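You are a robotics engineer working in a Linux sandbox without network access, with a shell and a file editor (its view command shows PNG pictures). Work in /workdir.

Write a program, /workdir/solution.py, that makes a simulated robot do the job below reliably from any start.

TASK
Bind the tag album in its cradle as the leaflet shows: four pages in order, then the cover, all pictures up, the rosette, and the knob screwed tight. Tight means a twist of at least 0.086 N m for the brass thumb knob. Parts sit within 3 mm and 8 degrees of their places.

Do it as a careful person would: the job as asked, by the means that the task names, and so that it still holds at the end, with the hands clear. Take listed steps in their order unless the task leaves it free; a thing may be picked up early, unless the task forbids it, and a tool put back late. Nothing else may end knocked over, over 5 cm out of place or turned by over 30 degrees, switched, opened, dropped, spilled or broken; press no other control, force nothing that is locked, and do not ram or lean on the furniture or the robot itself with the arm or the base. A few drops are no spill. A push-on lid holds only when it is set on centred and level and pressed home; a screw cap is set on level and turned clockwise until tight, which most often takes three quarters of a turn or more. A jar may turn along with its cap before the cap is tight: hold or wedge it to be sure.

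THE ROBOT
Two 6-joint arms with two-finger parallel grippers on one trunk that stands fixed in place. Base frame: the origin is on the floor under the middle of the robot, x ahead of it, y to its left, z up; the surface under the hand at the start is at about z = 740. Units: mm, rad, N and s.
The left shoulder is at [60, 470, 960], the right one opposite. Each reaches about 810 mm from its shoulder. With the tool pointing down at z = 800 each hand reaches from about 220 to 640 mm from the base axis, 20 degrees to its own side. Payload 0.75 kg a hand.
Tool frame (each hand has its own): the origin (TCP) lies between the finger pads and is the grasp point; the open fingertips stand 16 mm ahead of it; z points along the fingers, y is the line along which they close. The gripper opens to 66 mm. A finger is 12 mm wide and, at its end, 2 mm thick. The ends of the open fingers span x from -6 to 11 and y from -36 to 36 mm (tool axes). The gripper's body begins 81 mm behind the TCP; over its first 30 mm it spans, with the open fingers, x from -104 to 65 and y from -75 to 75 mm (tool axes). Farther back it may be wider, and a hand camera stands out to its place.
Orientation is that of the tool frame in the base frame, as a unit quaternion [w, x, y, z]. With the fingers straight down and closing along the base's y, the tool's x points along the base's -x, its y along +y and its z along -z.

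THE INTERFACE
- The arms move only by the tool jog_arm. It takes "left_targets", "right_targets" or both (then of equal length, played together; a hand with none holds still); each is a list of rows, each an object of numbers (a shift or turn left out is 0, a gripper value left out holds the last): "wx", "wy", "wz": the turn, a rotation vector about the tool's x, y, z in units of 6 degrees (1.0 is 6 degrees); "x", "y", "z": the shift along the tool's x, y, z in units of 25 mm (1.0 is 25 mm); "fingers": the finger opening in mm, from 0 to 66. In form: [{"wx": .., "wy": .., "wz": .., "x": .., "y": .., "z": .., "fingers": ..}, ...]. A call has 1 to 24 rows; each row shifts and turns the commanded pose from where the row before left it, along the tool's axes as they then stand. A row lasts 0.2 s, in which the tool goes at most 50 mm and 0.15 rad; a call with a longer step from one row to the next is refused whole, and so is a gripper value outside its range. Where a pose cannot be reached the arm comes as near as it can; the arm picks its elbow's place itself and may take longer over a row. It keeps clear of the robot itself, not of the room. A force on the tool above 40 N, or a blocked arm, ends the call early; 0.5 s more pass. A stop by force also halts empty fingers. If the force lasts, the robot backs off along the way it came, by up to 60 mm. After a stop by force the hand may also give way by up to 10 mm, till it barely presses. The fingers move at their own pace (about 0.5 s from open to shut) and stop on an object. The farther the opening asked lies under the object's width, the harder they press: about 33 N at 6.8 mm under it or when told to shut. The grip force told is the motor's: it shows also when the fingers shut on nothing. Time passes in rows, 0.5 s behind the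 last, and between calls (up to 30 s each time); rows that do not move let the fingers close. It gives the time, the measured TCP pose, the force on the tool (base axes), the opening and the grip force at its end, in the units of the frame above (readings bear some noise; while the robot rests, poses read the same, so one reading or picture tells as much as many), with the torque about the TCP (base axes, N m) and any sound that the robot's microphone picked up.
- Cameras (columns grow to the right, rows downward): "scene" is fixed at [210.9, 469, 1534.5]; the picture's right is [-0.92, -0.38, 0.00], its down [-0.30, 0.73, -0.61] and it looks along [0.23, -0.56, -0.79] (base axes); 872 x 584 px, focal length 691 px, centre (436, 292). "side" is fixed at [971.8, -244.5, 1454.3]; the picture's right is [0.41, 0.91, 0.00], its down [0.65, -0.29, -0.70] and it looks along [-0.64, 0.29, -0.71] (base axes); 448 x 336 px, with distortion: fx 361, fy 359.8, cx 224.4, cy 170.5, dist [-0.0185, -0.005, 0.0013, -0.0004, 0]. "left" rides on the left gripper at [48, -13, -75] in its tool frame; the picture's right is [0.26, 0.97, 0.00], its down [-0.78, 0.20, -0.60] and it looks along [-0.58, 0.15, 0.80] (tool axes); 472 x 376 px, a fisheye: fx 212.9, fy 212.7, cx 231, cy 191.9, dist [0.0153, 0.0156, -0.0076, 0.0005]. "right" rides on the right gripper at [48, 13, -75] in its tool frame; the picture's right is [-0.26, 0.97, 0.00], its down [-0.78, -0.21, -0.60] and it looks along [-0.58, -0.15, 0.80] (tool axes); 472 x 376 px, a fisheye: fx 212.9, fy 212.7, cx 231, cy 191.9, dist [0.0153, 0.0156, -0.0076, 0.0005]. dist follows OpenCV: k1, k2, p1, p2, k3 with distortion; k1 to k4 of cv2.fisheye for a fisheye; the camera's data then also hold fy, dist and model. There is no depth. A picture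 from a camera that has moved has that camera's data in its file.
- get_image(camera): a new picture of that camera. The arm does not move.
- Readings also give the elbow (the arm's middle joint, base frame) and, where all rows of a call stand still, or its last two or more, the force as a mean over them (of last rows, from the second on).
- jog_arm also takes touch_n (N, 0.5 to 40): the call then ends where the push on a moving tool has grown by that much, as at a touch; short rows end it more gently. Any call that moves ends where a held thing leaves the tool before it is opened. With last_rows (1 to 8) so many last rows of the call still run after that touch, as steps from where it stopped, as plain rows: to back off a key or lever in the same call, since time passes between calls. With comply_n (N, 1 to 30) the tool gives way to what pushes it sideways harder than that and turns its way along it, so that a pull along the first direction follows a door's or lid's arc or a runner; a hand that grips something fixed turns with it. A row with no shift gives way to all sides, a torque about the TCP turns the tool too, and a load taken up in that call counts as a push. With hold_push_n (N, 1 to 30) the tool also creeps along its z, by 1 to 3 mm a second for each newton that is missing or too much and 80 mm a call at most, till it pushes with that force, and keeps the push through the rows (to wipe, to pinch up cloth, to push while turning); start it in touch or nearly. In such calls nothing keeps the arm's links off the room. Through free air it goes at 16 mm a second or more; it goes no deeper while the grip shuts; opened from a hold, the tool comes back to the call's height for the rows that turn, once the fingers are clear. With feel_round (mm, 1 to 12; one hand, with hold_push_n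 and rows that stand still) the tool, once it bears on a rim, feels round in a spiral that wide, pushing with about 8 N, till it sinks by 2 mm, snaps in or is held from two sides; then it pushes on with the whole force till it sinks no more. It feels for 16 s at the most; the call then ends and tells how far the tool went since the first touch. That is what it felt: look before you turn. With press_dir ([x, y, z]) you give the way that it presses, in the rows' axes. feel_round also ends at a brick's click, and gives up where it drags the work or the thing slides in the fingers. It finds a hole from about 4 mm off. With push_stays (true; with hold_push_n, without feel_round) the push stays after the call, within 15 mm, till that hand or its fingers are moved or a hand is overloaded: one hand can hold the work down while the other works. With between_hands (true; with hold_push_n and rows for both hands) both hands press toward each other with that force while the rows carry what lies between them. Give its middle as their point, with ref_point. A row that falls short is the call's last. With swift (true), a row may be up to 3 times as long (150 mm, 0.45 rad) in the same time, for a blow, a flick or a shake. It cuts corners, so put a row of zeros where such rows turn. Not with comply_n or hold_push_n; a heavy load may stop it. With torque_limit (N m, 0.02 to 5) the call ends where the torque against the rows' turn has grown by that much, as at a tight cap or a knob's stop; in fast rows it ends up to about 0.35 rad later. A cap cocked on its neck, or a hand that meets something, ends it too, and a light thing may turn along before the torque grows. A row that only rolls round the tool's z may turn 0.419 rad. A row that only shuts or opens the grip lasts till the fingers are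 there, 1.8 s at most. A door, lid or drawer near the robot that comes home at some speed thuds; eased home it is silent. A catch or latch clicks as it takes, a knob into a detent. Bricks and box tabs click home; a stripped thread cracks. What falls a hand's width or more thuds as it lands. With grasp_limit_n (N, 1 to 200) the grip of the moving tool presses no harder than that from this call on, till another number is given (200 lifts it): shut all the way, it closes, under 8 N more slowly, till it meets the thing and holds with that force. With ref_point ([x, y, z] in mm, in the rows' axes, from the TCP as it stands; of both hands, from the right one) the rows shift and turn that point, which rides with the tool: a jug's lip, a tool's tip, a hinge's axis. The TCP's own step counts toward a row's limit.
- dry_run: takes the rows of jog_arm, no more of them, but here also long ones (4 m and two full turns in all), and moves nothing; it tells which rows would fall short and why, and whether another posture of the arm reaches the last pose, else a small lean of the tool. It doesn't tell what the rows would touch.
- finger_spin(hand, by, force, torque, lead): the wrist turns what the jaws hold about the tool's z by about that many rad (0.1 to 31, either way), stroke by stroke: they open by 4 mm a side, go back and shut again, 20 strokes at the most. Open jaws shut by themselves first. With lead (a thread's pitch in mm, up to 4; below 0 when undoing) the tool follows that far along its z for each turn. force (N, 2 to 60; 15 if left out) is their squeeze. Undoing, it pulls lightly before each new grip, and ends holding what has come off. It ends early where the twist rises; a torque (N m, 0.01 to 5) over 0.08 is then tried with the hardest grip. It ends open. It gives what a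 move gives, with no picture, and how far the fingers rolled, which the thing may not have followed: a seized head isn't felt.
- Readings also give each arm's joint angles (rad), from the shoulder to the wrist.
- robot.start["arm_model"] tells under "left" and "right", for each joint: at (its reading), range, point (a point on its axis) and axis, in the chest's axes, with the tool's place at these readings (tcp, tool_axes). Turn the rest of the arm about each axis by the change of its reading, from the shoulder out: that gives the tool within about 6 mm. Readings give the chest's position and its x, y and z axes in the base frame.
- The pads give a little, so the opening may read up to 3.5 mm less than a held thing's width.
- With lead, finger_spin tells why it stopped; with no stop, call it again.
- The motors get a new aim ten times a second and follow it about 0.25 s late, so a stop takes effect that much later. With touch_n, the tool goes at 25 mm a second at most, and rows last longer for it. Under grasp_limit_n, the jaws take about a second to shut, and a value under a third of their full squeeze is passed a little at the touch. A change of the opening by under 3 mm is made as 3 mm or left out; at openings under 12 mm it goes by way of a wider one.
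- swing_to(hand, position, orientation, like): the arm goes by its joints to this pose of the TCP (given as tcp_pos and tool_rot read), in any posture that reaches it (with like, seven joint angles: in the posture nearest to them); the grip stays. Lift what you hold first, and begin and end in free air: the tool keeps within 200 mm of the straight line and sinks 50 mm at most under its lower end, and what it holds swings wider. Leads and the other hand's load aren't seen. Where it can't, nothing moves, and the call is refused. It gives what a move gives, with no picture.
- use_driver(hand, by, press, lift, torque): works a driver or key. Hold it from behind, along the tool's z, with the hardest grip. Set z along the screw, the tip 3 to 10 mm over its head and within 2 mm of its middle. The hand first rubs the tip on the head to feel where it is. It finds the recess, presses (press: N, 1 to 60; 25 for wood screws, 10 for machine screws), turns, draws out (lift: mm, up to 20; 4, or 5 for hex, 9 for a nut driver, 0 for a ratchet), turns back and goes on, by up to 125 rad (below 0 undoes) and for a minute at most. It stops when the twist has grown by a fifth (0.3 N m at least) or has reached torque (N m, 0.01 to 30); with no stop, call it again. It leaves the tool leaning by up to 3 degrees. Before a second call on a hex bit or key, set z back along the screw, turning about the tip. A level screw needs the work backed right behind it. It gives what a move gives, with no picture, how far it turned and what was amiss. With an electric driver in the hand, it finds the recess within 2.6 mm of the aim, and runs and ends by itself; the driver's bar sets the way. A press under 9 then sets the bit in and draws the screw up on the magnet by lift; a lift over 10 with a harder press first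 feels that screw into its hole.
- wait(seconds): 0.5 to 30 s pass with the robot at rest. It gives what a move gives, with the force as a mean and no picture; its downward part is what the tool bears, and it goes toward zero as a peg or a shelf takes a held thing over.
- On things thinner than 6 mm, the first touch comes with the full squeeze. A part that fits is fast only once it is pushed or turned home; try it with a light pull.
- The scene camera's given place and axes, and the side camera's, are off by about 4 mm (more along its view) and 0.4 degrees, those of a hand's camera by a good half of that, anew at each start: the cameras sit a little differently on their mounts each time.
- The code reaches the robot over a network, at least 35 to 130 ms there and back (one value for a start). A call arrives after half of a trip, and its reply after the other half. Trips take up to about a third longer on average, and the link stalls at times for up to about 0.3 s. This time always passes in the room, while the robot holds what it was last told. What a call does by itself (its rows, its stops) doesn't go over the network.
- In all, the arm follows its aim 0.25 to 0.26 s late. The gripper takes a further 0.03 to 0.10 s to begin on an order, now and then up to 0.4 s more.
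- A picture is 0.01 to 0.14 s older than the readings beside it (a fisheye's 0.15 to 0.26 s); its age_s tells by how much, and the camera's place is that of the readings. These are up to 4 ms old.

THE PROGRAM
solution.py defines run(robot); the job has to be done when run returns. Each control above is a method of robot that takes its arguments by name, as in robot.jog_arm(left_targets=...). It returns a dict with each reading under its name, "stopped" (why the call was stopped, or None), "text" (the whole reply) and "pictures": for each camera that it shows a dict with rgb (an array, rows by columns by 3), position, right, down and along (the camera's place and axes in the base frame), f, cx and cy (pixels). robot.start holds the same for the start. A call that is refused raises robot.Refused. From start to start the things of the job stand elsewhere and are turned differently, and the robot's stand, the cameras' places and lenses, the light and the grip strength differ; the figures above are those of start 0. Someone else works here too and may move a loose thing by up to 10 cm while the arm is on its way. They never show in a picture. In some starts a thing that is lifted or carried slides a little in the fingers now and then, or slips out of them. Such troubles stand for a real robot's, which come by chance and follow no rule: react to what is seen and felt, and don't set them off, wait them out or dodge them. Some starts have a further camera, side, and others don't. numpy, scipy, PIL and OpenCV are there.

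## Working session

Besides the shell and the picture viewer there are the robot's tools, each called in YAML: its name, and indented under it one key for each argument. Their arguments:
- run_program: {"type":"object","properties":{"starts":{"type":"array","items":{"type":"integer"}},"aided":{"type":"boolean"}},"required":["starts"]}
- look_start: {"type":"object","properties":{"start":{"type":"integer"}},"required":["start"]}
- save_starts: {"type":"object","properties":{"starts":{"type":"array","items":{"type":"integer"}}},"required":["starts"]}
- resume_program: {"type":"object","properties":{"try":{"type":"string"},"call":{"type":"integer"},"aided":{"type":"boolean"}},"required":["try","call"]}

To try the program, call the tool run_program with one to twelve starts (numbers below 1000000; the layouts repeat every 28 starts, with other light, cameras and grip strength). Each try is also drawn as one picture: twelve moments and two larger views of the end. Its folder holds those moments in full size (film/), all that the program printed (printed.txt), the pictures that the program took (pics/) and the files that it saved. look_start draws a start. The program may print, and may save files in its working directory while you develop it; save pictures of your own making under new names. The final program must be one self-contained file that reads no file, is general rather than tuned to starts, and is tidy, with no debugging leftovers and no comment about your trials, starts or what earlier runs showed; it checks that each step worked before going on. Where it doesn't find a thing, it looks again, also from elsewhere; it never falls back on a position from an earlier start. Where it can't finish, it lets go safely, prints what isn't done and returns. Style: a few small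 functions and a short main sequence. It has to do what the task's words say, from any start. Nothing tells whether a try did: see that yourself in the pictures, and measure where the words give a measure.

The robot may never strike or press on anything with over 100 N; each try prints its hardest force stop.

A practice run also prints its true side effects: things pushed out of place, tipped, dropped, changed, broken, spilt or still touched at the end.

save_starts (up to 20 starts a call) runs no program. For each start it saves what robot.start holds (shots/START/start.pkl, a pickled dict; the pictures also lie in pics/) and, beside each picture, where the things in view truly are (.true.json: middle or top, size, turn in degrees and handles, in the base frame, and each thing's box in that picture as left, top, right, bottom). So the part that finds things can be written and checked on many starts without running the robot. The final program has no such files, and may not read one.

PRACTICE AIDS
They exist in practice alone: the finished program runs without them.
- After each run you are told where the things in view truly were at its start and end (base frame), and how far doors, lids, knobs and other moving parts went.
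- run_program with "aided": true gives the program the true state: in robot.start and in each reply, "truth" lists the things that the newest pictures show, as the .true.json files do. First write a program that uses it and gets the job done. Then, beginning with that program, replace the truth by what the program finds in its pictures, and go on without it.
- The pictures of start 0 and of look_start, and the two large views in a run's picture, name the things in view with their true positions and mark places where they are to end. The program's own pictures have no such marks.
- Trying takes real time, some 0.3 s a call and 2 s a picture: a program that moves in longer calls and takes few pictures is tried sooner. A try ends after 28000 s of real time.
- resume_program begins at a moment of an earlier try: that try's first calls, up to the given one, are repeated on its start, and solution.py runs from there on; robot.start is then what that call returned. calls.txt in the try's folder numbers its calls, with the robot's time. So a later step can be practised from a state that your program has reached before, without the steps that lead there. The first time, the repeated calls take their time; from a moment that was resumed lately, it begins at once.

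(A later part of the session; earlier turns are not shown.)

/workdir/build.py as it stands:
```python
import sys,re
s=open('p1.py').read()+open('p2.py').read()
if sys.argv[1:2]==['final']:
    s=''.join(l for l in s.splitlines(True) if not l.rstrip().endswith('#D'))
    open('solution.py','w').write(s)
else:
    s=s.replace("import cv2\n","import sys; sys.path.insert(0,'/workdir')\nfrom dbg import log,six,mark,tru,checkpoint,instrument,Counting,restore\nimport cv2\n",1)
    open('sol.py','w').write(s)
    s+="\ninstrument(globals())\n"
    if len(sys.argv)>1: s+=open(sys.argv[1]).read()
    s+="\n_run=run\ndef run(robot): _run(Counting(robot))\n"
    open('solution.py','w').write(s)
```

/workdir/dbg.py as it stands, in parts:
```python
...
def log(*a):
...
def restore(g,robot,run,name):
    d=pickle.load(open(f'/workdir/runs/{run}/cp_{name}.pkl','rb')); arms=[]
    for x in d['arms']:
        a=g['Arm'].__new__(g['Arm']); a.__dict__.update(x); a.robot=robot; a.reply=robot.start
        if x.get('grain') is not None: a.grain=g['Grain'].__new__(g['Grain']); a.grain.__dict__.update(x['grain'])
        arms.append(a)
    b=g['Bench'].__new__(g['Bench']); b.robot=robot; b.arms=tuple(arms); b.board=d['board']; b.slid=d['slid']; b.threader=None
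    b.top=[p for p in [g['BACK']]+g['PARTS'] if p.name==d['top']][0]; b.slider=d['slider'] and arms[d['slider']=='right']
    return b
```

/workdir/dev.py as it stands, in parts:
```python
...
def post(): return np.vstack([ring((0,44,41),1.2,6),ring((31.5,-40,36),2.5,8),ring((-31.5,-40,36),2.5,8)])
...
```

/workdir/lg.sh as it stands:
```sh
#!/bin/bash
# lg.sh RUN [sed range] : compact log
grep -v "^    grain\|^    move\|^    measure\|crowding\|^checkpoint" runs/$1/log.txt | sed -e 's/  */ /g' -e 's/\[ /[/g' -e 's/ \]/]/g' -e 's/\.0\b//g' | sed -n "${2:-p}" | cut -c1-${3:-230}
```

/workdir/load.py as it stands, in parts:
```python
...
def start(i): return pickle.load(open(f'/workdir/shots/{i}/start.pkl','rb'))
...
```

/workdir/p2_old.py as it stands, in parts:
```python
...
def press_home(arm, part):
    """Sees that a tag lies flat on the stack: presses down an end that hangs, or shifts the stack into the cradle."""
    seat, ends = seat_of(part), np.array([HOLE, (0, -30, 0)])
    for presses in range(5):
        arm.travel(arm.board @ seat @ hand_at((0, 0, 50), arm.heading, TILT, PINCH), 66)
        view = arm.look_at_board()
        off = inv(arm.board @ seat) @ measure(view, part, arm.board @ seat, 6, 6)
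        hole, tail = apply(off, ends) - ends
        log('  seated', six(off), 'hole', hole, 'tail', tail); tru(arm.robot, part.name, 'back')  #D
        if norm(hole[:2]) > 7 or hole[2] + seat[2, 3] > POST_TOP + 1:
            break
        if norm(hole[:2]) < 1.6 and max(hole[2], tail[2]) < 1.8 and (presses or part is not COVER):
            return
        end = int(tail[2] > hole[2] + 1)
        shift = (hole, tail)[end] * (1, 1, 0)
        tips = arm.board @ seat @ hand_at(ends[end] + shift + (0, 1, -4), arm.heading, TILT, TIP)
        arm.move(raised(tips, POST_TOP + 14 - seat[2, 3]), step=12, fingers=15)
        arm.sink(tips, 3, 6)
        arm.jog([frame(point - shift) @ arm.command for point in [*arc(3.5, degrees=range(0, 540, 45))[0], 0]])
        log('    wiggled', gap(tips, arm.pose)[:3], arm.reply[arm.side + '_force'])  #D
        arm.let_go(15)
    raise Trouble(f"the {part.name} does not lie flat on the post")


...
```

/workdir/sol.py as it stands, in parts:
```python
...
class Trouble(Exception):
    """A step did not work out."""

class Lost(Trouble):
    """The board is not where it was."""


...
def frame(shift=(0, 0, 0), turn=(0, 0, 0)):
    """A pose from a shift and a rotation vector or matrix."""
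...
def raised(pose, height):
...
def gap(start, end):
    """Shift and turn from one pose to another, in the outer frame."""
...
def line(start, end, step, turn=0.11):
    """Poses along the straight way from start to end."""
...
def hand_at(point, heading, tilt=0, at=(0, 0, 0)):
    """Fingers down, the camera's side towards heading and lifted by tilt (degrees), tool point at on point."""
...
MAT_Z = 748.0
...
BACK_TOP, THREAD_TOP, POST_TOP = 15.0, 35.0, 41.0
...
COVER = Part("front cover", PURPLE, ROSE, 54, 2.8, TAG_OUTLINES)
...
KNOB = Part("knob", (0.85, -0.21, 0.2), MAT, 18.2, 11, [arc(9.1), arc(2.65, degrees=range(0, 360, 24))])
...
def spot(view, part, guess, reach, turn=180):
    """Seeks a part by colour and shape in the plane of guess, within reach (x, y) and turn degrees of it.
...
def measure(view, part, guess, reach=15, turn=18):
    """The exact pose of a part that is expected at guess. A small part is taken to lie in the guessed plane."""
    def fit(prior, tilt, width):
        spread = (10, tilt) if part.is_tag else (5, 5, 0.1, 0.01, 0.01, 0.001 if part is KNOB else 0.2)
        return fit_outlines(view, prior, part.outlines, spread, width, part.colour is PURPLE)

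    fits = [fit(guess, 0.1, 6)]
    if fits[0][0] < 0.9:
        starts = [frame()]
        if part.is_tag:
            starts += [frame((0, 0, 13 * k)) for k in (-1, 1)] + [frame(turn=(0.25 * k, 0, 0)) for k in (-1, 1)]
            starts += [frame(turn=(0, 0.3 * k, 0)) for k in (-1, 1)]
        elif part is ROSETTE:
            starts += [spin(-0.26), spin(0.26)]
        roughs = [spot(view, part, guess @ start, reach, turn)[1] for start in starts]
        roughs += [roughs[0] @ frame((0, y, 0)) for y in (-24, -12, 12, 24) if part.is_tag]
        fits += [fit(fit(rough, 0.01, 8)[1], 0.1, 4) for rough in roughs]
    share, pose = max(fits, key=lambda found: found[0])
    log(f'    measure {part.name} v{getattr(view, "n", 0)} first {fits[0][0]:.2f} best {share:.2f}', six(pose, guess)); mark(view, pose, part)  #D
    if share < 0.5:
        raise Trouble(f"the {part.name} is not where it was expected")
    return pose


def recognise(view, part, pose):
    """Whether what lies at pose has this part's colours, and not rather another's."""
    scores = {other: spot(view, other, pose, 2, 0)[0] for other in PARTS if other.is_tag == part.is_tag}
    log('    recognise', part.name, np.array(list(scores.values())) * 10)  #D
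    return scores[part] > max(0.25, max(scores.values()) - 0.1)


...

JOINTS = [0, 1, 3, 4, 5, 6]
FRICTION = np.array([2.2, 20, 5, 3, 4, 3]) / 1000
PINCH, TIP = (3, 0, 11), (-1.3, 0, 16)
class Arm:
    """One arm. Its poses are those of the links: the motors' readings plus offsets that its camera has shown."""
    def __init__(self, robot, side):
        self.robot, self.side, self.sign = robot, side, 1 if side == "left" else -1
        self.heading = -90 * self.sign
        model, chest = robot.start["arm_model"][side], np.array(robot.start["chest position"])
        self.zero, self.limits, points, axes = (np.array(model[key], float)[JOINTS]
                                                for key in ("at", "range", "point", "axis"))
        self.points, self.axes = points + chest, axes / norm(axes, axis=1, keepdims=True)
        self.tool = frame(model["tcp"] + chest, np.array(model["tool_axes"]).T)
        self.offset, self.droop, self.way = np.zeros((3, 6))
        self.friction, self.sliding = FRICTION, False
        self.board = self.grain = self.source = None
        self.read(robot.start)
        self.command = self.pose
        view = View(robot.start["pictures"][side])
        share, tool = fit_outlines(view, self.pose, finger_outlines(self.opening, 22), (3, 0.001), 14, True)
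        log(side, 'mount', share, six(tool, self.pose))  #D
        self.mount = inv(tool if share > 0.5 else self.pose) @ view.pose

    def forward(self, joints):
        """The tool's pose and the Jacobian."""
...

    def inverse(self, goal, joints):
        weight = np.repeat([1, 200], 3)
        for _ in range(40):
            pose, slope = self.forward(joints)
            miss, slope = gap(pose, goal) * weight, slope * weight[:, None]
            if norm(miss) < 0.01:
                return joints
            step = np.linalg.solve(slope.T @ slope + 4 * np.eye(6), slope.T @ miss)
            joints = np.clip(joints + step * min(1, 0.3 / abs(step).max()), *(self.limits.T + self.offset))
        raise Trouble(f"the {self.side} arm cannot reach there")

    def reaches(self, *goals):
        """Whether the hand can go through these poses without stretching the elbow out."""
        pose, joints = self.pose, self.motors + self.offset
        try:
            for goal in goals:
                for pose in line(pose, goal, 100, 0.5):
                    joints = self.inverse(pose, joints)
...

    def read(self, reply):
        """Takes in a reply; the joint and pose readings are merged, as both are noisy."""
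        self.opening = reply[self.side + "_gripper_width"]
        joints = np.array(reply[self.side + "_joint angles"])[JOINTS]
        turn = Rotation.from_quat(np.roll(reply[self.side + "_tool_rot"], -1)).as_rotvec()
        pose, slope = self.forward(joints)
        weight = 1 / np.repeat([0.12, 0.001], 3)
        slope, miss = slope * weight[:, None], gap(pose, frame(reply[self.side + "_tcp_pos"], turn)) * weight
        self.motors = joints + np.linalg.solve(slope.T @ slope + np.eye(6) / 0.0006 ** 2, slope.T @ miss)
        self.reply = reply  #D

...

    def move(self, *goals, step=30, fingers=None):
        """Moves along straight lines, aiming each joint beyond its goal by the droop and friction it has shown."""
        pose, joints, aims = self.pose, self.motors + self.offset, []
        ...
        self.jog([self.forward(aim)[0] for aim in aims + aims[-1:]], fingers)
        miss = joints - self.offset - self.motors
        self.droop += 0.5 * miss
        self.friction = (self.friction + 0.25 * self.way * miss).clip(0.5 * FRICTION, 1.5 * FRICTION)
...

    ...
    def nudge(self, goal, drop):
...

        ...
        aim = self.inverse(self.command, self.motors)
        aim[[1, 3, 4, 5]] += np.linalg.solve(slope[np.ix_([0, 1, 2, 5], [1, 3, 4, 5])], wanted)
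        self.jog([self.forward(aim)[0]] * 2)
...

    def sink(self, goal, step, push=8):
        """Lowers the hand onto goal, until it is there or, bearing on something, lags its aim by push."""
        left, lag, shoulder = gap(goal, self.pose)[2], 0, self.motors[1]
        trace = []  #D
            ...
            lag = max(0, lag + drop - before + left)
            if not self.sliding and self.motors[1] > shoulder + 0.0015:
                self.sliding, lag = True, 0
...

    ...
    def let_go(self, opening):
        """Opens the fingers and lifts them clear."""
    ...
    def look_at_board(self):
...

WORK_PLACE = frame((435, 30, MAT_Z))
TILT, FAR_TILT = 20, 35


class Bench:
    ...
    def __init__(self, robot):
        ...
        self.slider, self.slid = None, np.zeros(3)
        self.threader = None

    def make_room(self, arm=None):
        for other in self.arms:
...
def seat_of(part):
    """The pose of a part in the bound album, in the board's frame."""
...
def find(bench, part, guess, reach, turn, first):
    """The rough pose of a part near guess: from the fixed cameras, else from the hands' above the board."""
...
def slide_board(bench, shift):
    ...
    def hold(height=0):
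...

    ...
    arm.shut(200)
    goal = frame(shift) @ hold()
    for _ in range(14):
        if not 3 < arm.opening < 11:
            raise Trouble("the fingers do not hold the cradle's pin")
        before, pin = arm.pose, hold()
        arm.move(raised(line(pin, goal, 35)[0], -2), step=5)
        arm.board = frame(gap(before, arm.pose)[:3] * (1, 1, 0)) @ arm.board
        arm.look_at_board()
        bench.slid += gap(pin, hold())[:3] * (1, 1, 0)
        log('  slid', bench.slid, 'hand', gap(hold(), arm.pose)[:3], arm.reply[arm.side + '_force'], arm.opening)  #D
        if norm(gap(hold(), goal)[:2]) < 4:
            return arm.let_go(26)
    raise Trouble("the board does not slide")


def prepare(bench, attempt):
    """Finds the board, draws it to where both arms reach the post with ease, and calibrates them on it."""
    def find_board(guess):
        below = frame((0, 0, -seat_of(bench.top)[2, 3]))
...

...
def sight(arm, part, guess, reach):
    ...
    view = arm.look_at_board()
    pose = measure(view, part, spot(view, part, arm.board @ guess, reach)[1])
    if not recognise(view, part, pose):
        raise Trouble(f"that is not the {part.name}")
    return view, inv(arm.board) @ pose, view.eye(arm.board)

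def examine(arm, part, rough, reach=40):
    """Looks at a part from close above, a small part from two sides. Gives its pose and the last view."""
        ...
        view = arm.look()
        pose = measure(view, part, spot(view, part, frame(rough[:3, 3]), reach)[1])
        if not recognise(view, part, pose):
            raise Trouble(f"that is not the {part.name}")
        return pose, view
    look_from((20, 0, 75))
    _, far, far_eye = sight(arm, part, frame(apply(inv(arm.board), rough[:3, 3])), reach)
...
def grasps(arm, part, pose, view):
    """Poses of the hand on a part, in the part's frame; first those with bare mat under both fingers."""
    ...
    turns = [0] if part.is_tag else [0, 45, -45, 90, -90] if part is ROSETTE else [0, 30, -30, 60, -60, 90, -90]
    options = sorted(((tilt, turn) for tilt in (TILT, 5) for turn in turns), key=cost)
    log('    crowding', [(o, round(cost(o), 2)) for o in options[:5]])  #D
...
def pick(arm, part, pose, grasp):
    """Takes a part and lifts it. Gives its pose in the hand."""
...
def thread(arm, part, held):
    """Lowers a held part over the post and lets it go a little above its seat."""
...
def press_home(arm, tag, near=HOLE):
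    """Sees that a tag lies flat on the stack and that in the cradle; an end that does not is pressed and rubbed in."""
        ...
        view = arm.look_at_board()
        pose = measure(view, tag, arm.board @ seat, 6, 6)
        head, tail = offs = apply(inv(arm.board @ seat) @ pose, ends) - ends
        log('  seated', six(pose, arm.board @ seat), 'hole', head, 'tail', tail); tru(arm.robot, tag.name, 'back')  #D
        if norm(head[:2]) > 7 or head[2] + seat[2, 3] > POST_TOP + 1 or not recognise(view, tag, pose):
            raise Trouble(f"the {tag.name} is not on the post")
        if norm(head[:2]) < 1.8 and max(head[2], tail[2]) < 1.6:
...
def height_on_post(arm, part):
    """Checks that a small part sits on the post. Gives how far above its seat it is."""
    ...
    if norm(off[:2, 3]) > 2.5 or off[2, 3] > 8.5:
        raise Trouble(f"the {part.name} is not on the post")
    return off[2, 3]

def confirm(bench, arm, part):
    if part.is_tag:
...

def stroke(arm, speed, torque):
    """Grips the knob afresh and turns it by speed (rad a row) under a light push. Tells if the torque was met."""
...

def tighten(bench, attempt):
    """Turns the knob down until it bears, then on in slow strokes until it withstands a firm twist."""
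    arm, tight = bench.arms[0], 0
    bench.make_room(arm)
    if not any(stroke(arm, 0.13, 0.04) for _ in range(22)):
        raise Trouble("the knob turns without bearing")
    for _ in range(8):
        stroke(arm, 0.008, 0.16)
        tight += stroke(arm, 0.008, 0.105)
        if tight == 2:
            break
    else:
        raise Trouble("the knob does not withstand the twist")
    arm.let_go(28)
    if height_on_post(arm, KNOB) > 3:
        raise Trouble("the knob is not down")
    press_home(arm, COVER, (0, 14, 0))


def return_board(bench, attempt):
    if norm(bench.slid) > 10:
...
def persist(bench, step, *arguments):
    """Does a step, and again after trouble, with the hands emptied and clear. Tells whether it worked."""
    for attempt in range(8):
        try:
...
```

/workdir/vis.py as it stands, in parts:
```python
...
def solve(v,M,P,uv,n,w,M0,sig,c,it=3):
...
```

```bash
cd /workdir && grep -B6 "TROUBLE" runs/021_start7/log.txt | cut -c1-140; grep -h "measure knob\|measure ros" runs/021_start*/log.txt | awk '{print $2,$5,$7}' | sort | uniq -c | awk '$4<0.8' | tr '\n' ';'; cat ms2.py
```

```text
    grain v76 tiles 277 miss 0.05 [ 1.   0.1 -0.4  0.  -0.5 -0. ]
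    measure knob v76 first 0.67 best 0.67 [ 0.4 -0.1 -0.  -0.  -0.  -0. ]
    recognise knob [1.3 6.7]
    move [-0.2 -0.6  1.6] miss [-1.   2.6  1.1  0.3 -1.6  0.4] way -1.00 droop [-7.3 -0.1] fr [17.6  6.9]
    grain v77 tiles 240 miss 0.05 [ 0.1 -0.2  0.1 -0.1 -0.1  0.1]
    measure knob v77 first 0.49 best 0.49 [-0.8 -0.5  0.   0.  -0.   0. ]
TROUBLE the knob is not where it was expected
      1 knob 0.49 0.49;      1 knob 0.56 0.56;      2 knob 0.58 0.58;      4 knob 0.60 0.60;      1 knob 0.60 0.62;      1 knob 0.60 0.64;      1 knob 0.62 0.62;      1 knob 0.63 0.67;      1 knob 0.64 0.64;      1 knob 0.67 0.67;      1 knob 0.69 0.69;      2 knob 0.70 0.70;      1 knob 0.70 0.73;      1 knob 0.71 0.71;      2 knob 0.73 0.73;      1 knob 0.74 0.74;      1 knob 0.76 0.76;      1 knob 0.78 0.78;import sys,cv2,numpy as np,pickle
from load import sheet
# ms2.py scale cols RUN:n[:x0,y0,x1,y1] ...   (box in the 3x picture)
s=float(sys.argv[1]); cols=int(sys.argv[2]); ims=[]; box=(300,50,1100,1050)
for arg in sys.argv[3:]:
    p=arg.split(':'); run,n=p[0],int(p[1])
    if len(p)>2: box=eval(p[2])
    import os
    f=f'runs/{run}/m{n:03d}.jpg'
    a=cv2.imread(f) if os.path.exists(f) else cv2.resize(pickle.load(open(f'runs/{run}/v{n:03d}.pkl','rb'))['pic']['rgb'][...,::-1],None,fx=3,fy=3,interpolation=cv2.INTER_CUBIC)
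    a=np.ascontiguousarray(a[box[1]:box[3],box[0]:box[2],::-1]); cv2.putText(a,run[9:]+':'+str(n),(10,int(22/s)),0,.6/s,(255,0,255),max(1,int(1.5/s))); ims.append(a)
sheet('a.png',ims,min(cols,len(ims)),s)
```

```bash
cd /workdir && python3 ms2.py 1.2 4 021_start7:76:550,330,850,630 021_start7:77:550,430,850,730 021_start7:79 021_start7:80 2>&1; grep "measure knob" runs/021_start7/log.txt
```

```text
    measure knob v63 first 1.00 best 1.00 [-0.5  0.6 -0.  -0.  -0.   0. ]
    measure knob v64 first 1.00 best 1.00 [-0.   1.1 -0.  -0.  -0.   0. ]
    measure knob v65 first 0.98 best 0.98 [ 0.  0. -0. -0. -0.  0.]
    measure knob v66 first 0.97 best 0.97 [ 0.7  0.7 -0.  -0.  -0.   0. ]
    measure knob v67 first 0.81 best 0.81 [ 0.1 -0.  -0.  -0.  -0.   0. ]
    measure knob v68 first 0.73 best 0.73 [-0.  -0.3 -0.  -0.  -0.   0. ]
    measure knob v69 first 0.80 best 0.80 [ 0.2  0.3 -0.  -0.   0.   0. ]
    measure knob v70 first 0.71 best 0.71 [ 0.6 -0.3  0.   0.   0.  -0. ]
    measure knob v71 first 0.62 best 0.62 [-0.3 -0.8  0.   0.  -0.  -0. ]
    measure knob v76 first 0.67 best 0.67 [ 0.4 -0.1 -0.  -0.  -0.  -0. ]
    measure knob v77 first 0.49 best 0.49 [-0.8 -0.5  0.   0.  -0.   0. ]
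    measure knob v79 first 0.60 best 0.64 [ 0.1 -0.1 -0.  -0.  -0.   0. ]
    measure knob v80 first 0.60 best 0.60 [-0.5 -0.4  0.   0.  -0.   0. ]
```

```bash
cd /workdir && python3 ms2.py 1.5 4 021_start7:69:560,440,800,700 021_start7:76:560,300,800,560 021_start7:77:560,440,800,700 021_start7:80:560,440,800,700
```

```text
(no output)
```

View /workdir/v/a.png

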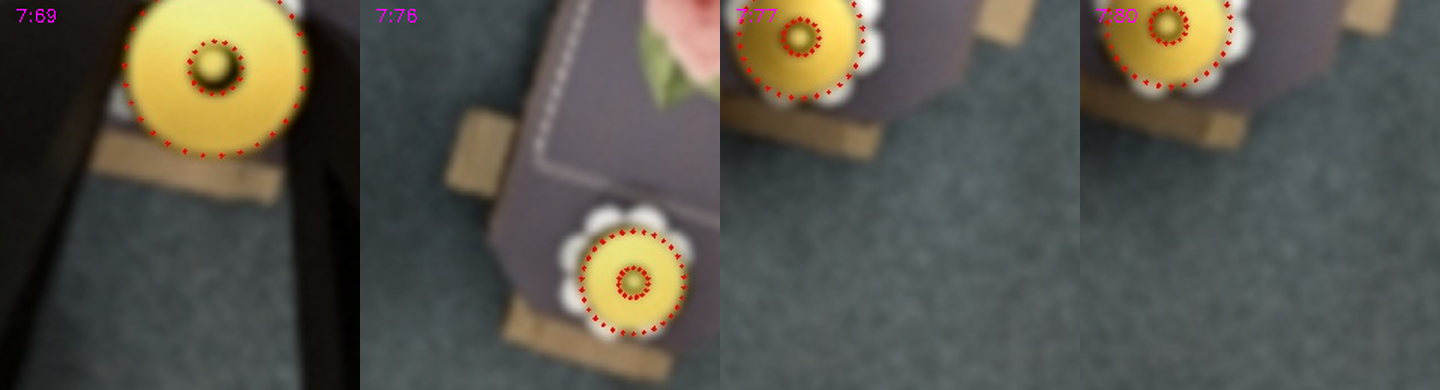

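```bash
cd /workdir && for f in runs/0{16,17,19,20,21}_start*/log.txt; do echo -n "$f: "; awk '/find (pink|green|blue|yellow|front|ros|knob)/{p=$2} /STOP/{printf "[%s row %s] ", p, $6}' $f; grep -c "  grip" $f; done; ./lg.sh 021_start2 '/===== yellow/,/===== front/p' 200 | grep -v "^ sink\|recognise"
```

```text
runs/016_start5/log.txt: 0
runs/017_start11/log.txt: 0
runs/017_start5/log.txt: 6
runs/019_start0/log.txt: 0
runs/019_start10/log.txt: 9
runs/019_start11/log.txt: 3
runs/019_start17/log.txt: 6
runs/019_start5/log.txt: 0
runs/020_start0/log.txt: 8
runs/020_start11/log.txt: 7
runs/020_start17/log.txt: [green row 5] 12
runs/020_start5/log.txt: [blue row 5] 8
runs/021_start1/log.txt: 3
runs/021_start14/log.txt: 7
runs/021_start17/log.txt: [pink row 11] [pink row 5] 5
runs/021_start2/log.txt: [yellow row 7] 8
runs/021_start4/log.txt: 7
runs/021_start7/log.txt: 7
===== yellow page 237.80
 find yellow page scene 0.39 [-86. -368. 12. 0. 0. 90.]
 find yellow page side 0.69 [-148. 192. 12. 0. 0. -0.]
 grip 53.30 16.00 [-0. -1.3 0.8] depth -6.19
!! STOP stopped in row 7 (left hand): the held thing left the tool; the commanded pose is now the measured one
TROUBLE stopped in row 7 (left hand): the held thing left the tool; the commanded pose is now the measured one
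 seated [-0.2 0.3 -2.9 -0.4 0.5 -0.1] hole [-0.1 0.3 -3.2] tail [-0.3 0.3 -2.7]
 T (' tag page', [365, 135, 758], -91, 8) ('back cove', [428, 32, 774], -91, 0)
TROUBLE the yellow page is not on the post
 find yellow page left 0.68 [-68. 106. 12. 0. 0. -0.]
 grip 53.30 15.60 [0.1 -0.2 -0.2] depth -3.99
 mouth [0.4 0.8 63.6] [-1.6 0.4 0.]
 mouth [-0.5 1.5 43.3] [-1.3 0.2 -0.3]
 centred 5 [-0.2 0. 0.7]
 mouth [-1. 0.5 35.5] [-1.4 0.4 -0.2]
 seated [-0.4 0.4 -0.3 0. 0.1 0.1] hole [-0.5 0.4 -0.3] tail [-0.4 0.4 -0.3]
 T (' tag page', [427, 32, 772], -91, 0) ('back cove', [428, 32, 774], -91, 0)
===== front cover 315.80
```

```bash
cd /workdir && cp p1.py p1_021.py && cp p2.py p2_021.py && python3 - <<'E'
s=open('p1.py').read()
s=s.replace('''class Lost(Trouble):
    """The board is not where it was."""
''','''class Absent(Trouble):
    """A part is not where it should be."""


class Lost(Trouble):
    """The board is not where it was."""
''')
s=s.replace('''    if share < 0.5:
        raise Trouble(f"the {part.name} is not where it was expected")''','''    if share < (0.5 if part.is_tag else 0.35):
        raise Absent(f"the {part.name} is not where it was expected")''')
s=s.replace('''def recognise(view, part, pose):
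    """Whether what lies at pose has this part's colours, and not rather another's."""
''','''def recognise(view, part, pose):
    """Gives pose back if what lies there has this part's colours, and not rather another's."""
''').replace('''    return scores[part] > max(0.25, max(scores.values()) - 0.1)
''','''    if scores[part] < max(0.25, max(scores.values()) - 0.1):
        raise Absent(f"that is not the {part.name}")
    return pose
''')
open('p1.py','w').write(s)

s=open('p2.py').read()
def rep(a,b):
    global s
    assert s.count(a)==1,(s.count(a),a)
    s=s.replace(a,b)
def between(a,b,new):
    global s
    i=s.index(a); j=s.index(b,i); s=s[:i]+new+s[j:]
rep('''        self.tool = frame(model["tcp"]''','''        self.limits[ELBOW, 0] = 0.3
        self.tool = frame(model["tcp"]''')
rep('JOINTS = [0, 1, 3, 4, 5, 6]\n','JOINTS, SHOULDER, ELBOW, WRIST = [0, 1, 3, 4, 5, 6], 1, 2, [3, 4, 5]\n')
between('    def inverse(self','    def read(self','''    def inverse(self, goal, joints):
        """The joints, near the given ones, that bring the tool as close to goal as they can."""
        weight, bounds = np.repeat([1, 200], 3), self.limits.T + self.offset
        return least_squares(lambda x: gap(goal, self.forward(x)[0]) * weight, joints.clip(*bounds),
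                             lambda x: self.forward(x)[1] * weight[:, None], bounds, xtol=1e-5).x

    def reaches(self, *goals):
        """Whether the hand can go through these poses without stretching the elbow out."""
        pose, joints = self.pose, self.motors + self.offset
        for goal in goals:
            for pose in line(pose, goal, 100, 0.5):
                joints = self.inverse(pose, joints)
            if joints[ELBOW] < 0.48 or not np.allclose(self.forward(joints)[0], goal, atol=0.02):
                return False
        return True

''')
rep('''    def move(self, *goals, step=30, fingers=None):
        """Moves along straight lines, aiming each joint beyond its goal by the droop and friction it has shown."""''',
'''    def move(self, *goals, step=30, fingers=None, free=True):
        """Moves along straight lines, aiming each joint beyond its goal by its droop and friction.

        These are learnt from how far free moves miss.
        """''')
rep("        miss = joints - self.offset - self.motors\n","        miss = (joints - self.offset - self.motors) * free\n")
rep("        aim[[1, 3, 4, 5]] += np.linalg.solve(slope[np.ix_([0, 1, 2, 5], [1, 3, 4, 5])], wanted)","        aim[[SHOULDER, *WRIST]] += np.linalg.solve(slope[np.ix_([0, 1, 2, 5], [SHOULDER, *WRIST])], wanted)")
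rep("gap(goal, self.pose)[2], 0, self.motors[1]","gap(goal, self.pose)[2], 0, self.motors[SHOULDER]")
rep("self.motors[1] > shoulder","self.motors[SHOULDER] > shoulder")
rep("WORK_PLACE = frame((435, 30, MAT_Z))","WORK_PLACE = frame((430, 20, MAT_Z))")
rep('''        self.threader = None

''','''        self.offered = None

''')
between("    goal = frame(shift) @ hold()\n","def prepare",'''    goal = frame(shift) @ hold()
    for _ in range(14):
        before, pin = arm.pose, hold()
        way = gap(pin, goal)[:3] * (1, 1, 0)
        if norm(way) < 9:
            return arm.let_go(26)
        if not 3 < arm.opening < 11:
            raise Trouble("the fingers do not hold the cradle's pin")
        ahead = way * min(1 + 12 / norm(way), 40 / norm(way))
        arm.move(frame(ahead - (0, 0, 2)) @ pin, step=5, free=False)
        arm.board = frame(gap(before, arm.pose)[:3] * (1, 1, 0)) @ arm.board
        arm.look_at_board()
        bench.slid += gap(pin, hold())[:3] * (1, 1, 0)
        log('  slid', bench.slid, 'hand', gap(hold(), arm.pose)[:3], arm.reply[arm.side + '_force'], arm.opening)  #D
    raise Trouble("the board does not slide")


''')
rep('''    pose = measure(view, part, spot(view, part, arm.board @ guess, reach)[1])
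    if not recognise(view, part, pose):
        raise Trouble(f"that is not the {part.name}")
''','''    pose = recognise(view, part, measure(view, part, spot(view, part, arm.board @ guess, reach)[1]))
''')
rep('''        pose = measure(view, part, spot(view, part, frame(rough[:3, 3]), reach)[1])
        if not recognise(view, part, pose):
            raise Trouble(f"that is not the {part.name}")
        return pose, view
''','''        return recognise(view, part, measure(view, part, spot(view, part, frame(rough[:3, 3]), reach)[1])), view
''')
rep("for tilt in (TILT, 5) for turn in turns)","for tilt in (TILT, 5, FAR_TILT) for turn in turns)")
rep('''        pose = measure(view, tag, arm.board @ seat, 6, 6)
''','''        pose = recognise(view, tag, measure(view, tag, arm.board @ seat, 6, 6))
''')
rep(''' > POST_TOP + 1 or not recognise(view, tag, pose):
            raise Trouble(f"the {tag.name} is not on the post")''',''' > POST_TOP + 1:
            raise Absent(f"the {tag.name} is not on the post")''')
rep('''        raise Trouble(f"the {part.name} is not on the post")''','''        raise Absent(f"the {part.name} is not on the post")''')
between("def confirm(","def stroke(",'''def fetch(bench, attempt, part):
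    """Finds a part and takes it with an arm that reaches both it and the post. Gives the arm and the part's pose in it."""
    rough = find(bench, part, bench.board @ frame((-40, 0, 12)), (230, 380), 180, attempt)
    places = rough[:2, 3], (bench.board @ seat_of(part))[:2, 3]
    for arm in sorted(bench.arms, key=lambda arm: max(norm(place - arm.points[0, :2]) for place in places)):
        bench.make_room(arm)
        pose, view = examine(arm, part, rough)
        for grasp in grasps(arm, part, pose, view):
            take, give = pose @ grasp, arm.board @ seat_of(part) @ grasp
            if arm.reaches(raised(take, 45), take, raised(give, 45), give):
                return arm, pick(arm, part, pose, grasp)
    raise Trouble(f"no hand reaches the {part.name}")


def add(bench, attempt, part):
    """Puts a part on the post, unless an earlier attempt may have got it there, and sees that it lies right."""
    if bench.offered is not part:
        arm, held = fetch(bench, attempt, part)
        bench.offered = part
        thread(arm, part, held)
    arm = bench.arms[0]
    bench.make_room(arm)
    try:
        (press_home if part.is_tag else height_on_post)(arm, part)
    except Absent:
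        bench.offered = None
        raise
    if part.is_tag:
        bench.top = part


''')
between("def tighten(","def return_board(",'''def tighten(bench, attempt):
    """Turns the knob down until it bears, then on in slow strokes, and tries that it withstands the twist."""
    arm = bench.arms[0]
    bench.make_room(arm)
    if not any(stroke(arm, 0.13, 0.04) for _ in range(20)):
        raise Trouble("the knob turns without bearing")
    for _ in range(3):
        stroke(arm, 0.013, 2 * TIGHT)
    if not stroke(arm, 0.013, 1.25 * TIGHT):
        raise Trouble("the knob does not withstand the twist")
    arm.let_go(28)
    if height_on_post(arm, KNOB) > 3:
        raise Trouble("the knob is not down")
    press_home(arm, COVER, (0, 14, 0))


''')
rep("TILT, FAR_TILT = 20, 35\n","TILT, FAR_TILT = 20, 35\nTIGHT = 0.086\n")
rep("for attempt in range(8):","for attempt in range(12):")
open('p2.py','w').write(s)
s=open('dbg.py').read().replace('b.threader=None','b.offered=None'); open('dbg.py','w').write(s)
E
python3 build.py; cat > t25.py <<'E'
import pickle,time,dbg
dbg.S['quiet']=1
from sol import *
class R: start=pickle.load(open('shots/0/start.pkl','rb'))
a=Arm(R,'right')
for y in (20,35,50,70):
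  for tilt in (20,35):
    g=hand_at((430,y,770),90,tilt,PINCH); t=time.time(); r=a.reaches(raised(g,45),g); j=a.motors
    for p in line(a.pose,g,100,.5): j=a.inverse(p,j)
    print(y,tilt,r,round(time.time()-t,3),np.round(j*100),gap(g,a.forward(j)[0])[:3])
E
python3 t25.py
```

```text
20 20 True 0.027 [ 84.  96. 101.  29.  93. 227.] [-0. -0. -0.]
20 35 True 0.025 [ 78.  88. 127.  72.  67. 185.] [ 0. -0.  0.]
35 20 True 0.026 [ 86. 101.  91.  27.  97. 230.] [0. 0. 0.]
35 35 True 0.025 [ 80.  92. 120.  68.  68. 191.] [-0. -0.  0.]
50 20 True 0.027 [ 88. 107.  80.  26. 102. 234.] [-0. -0. -0.]
50 35 True 0.026 [ 82.  95. 112.  65.  71. 196.] [-0. -0. -0.]
70 20 True 0.03 [ 90. 117.  59.  24. 112. 239.] [ 0. -0.  0.]
70 35 True 0.026 [ 84. 101. 100.  60.  74. 204.] [-0. -0. -0.]
```

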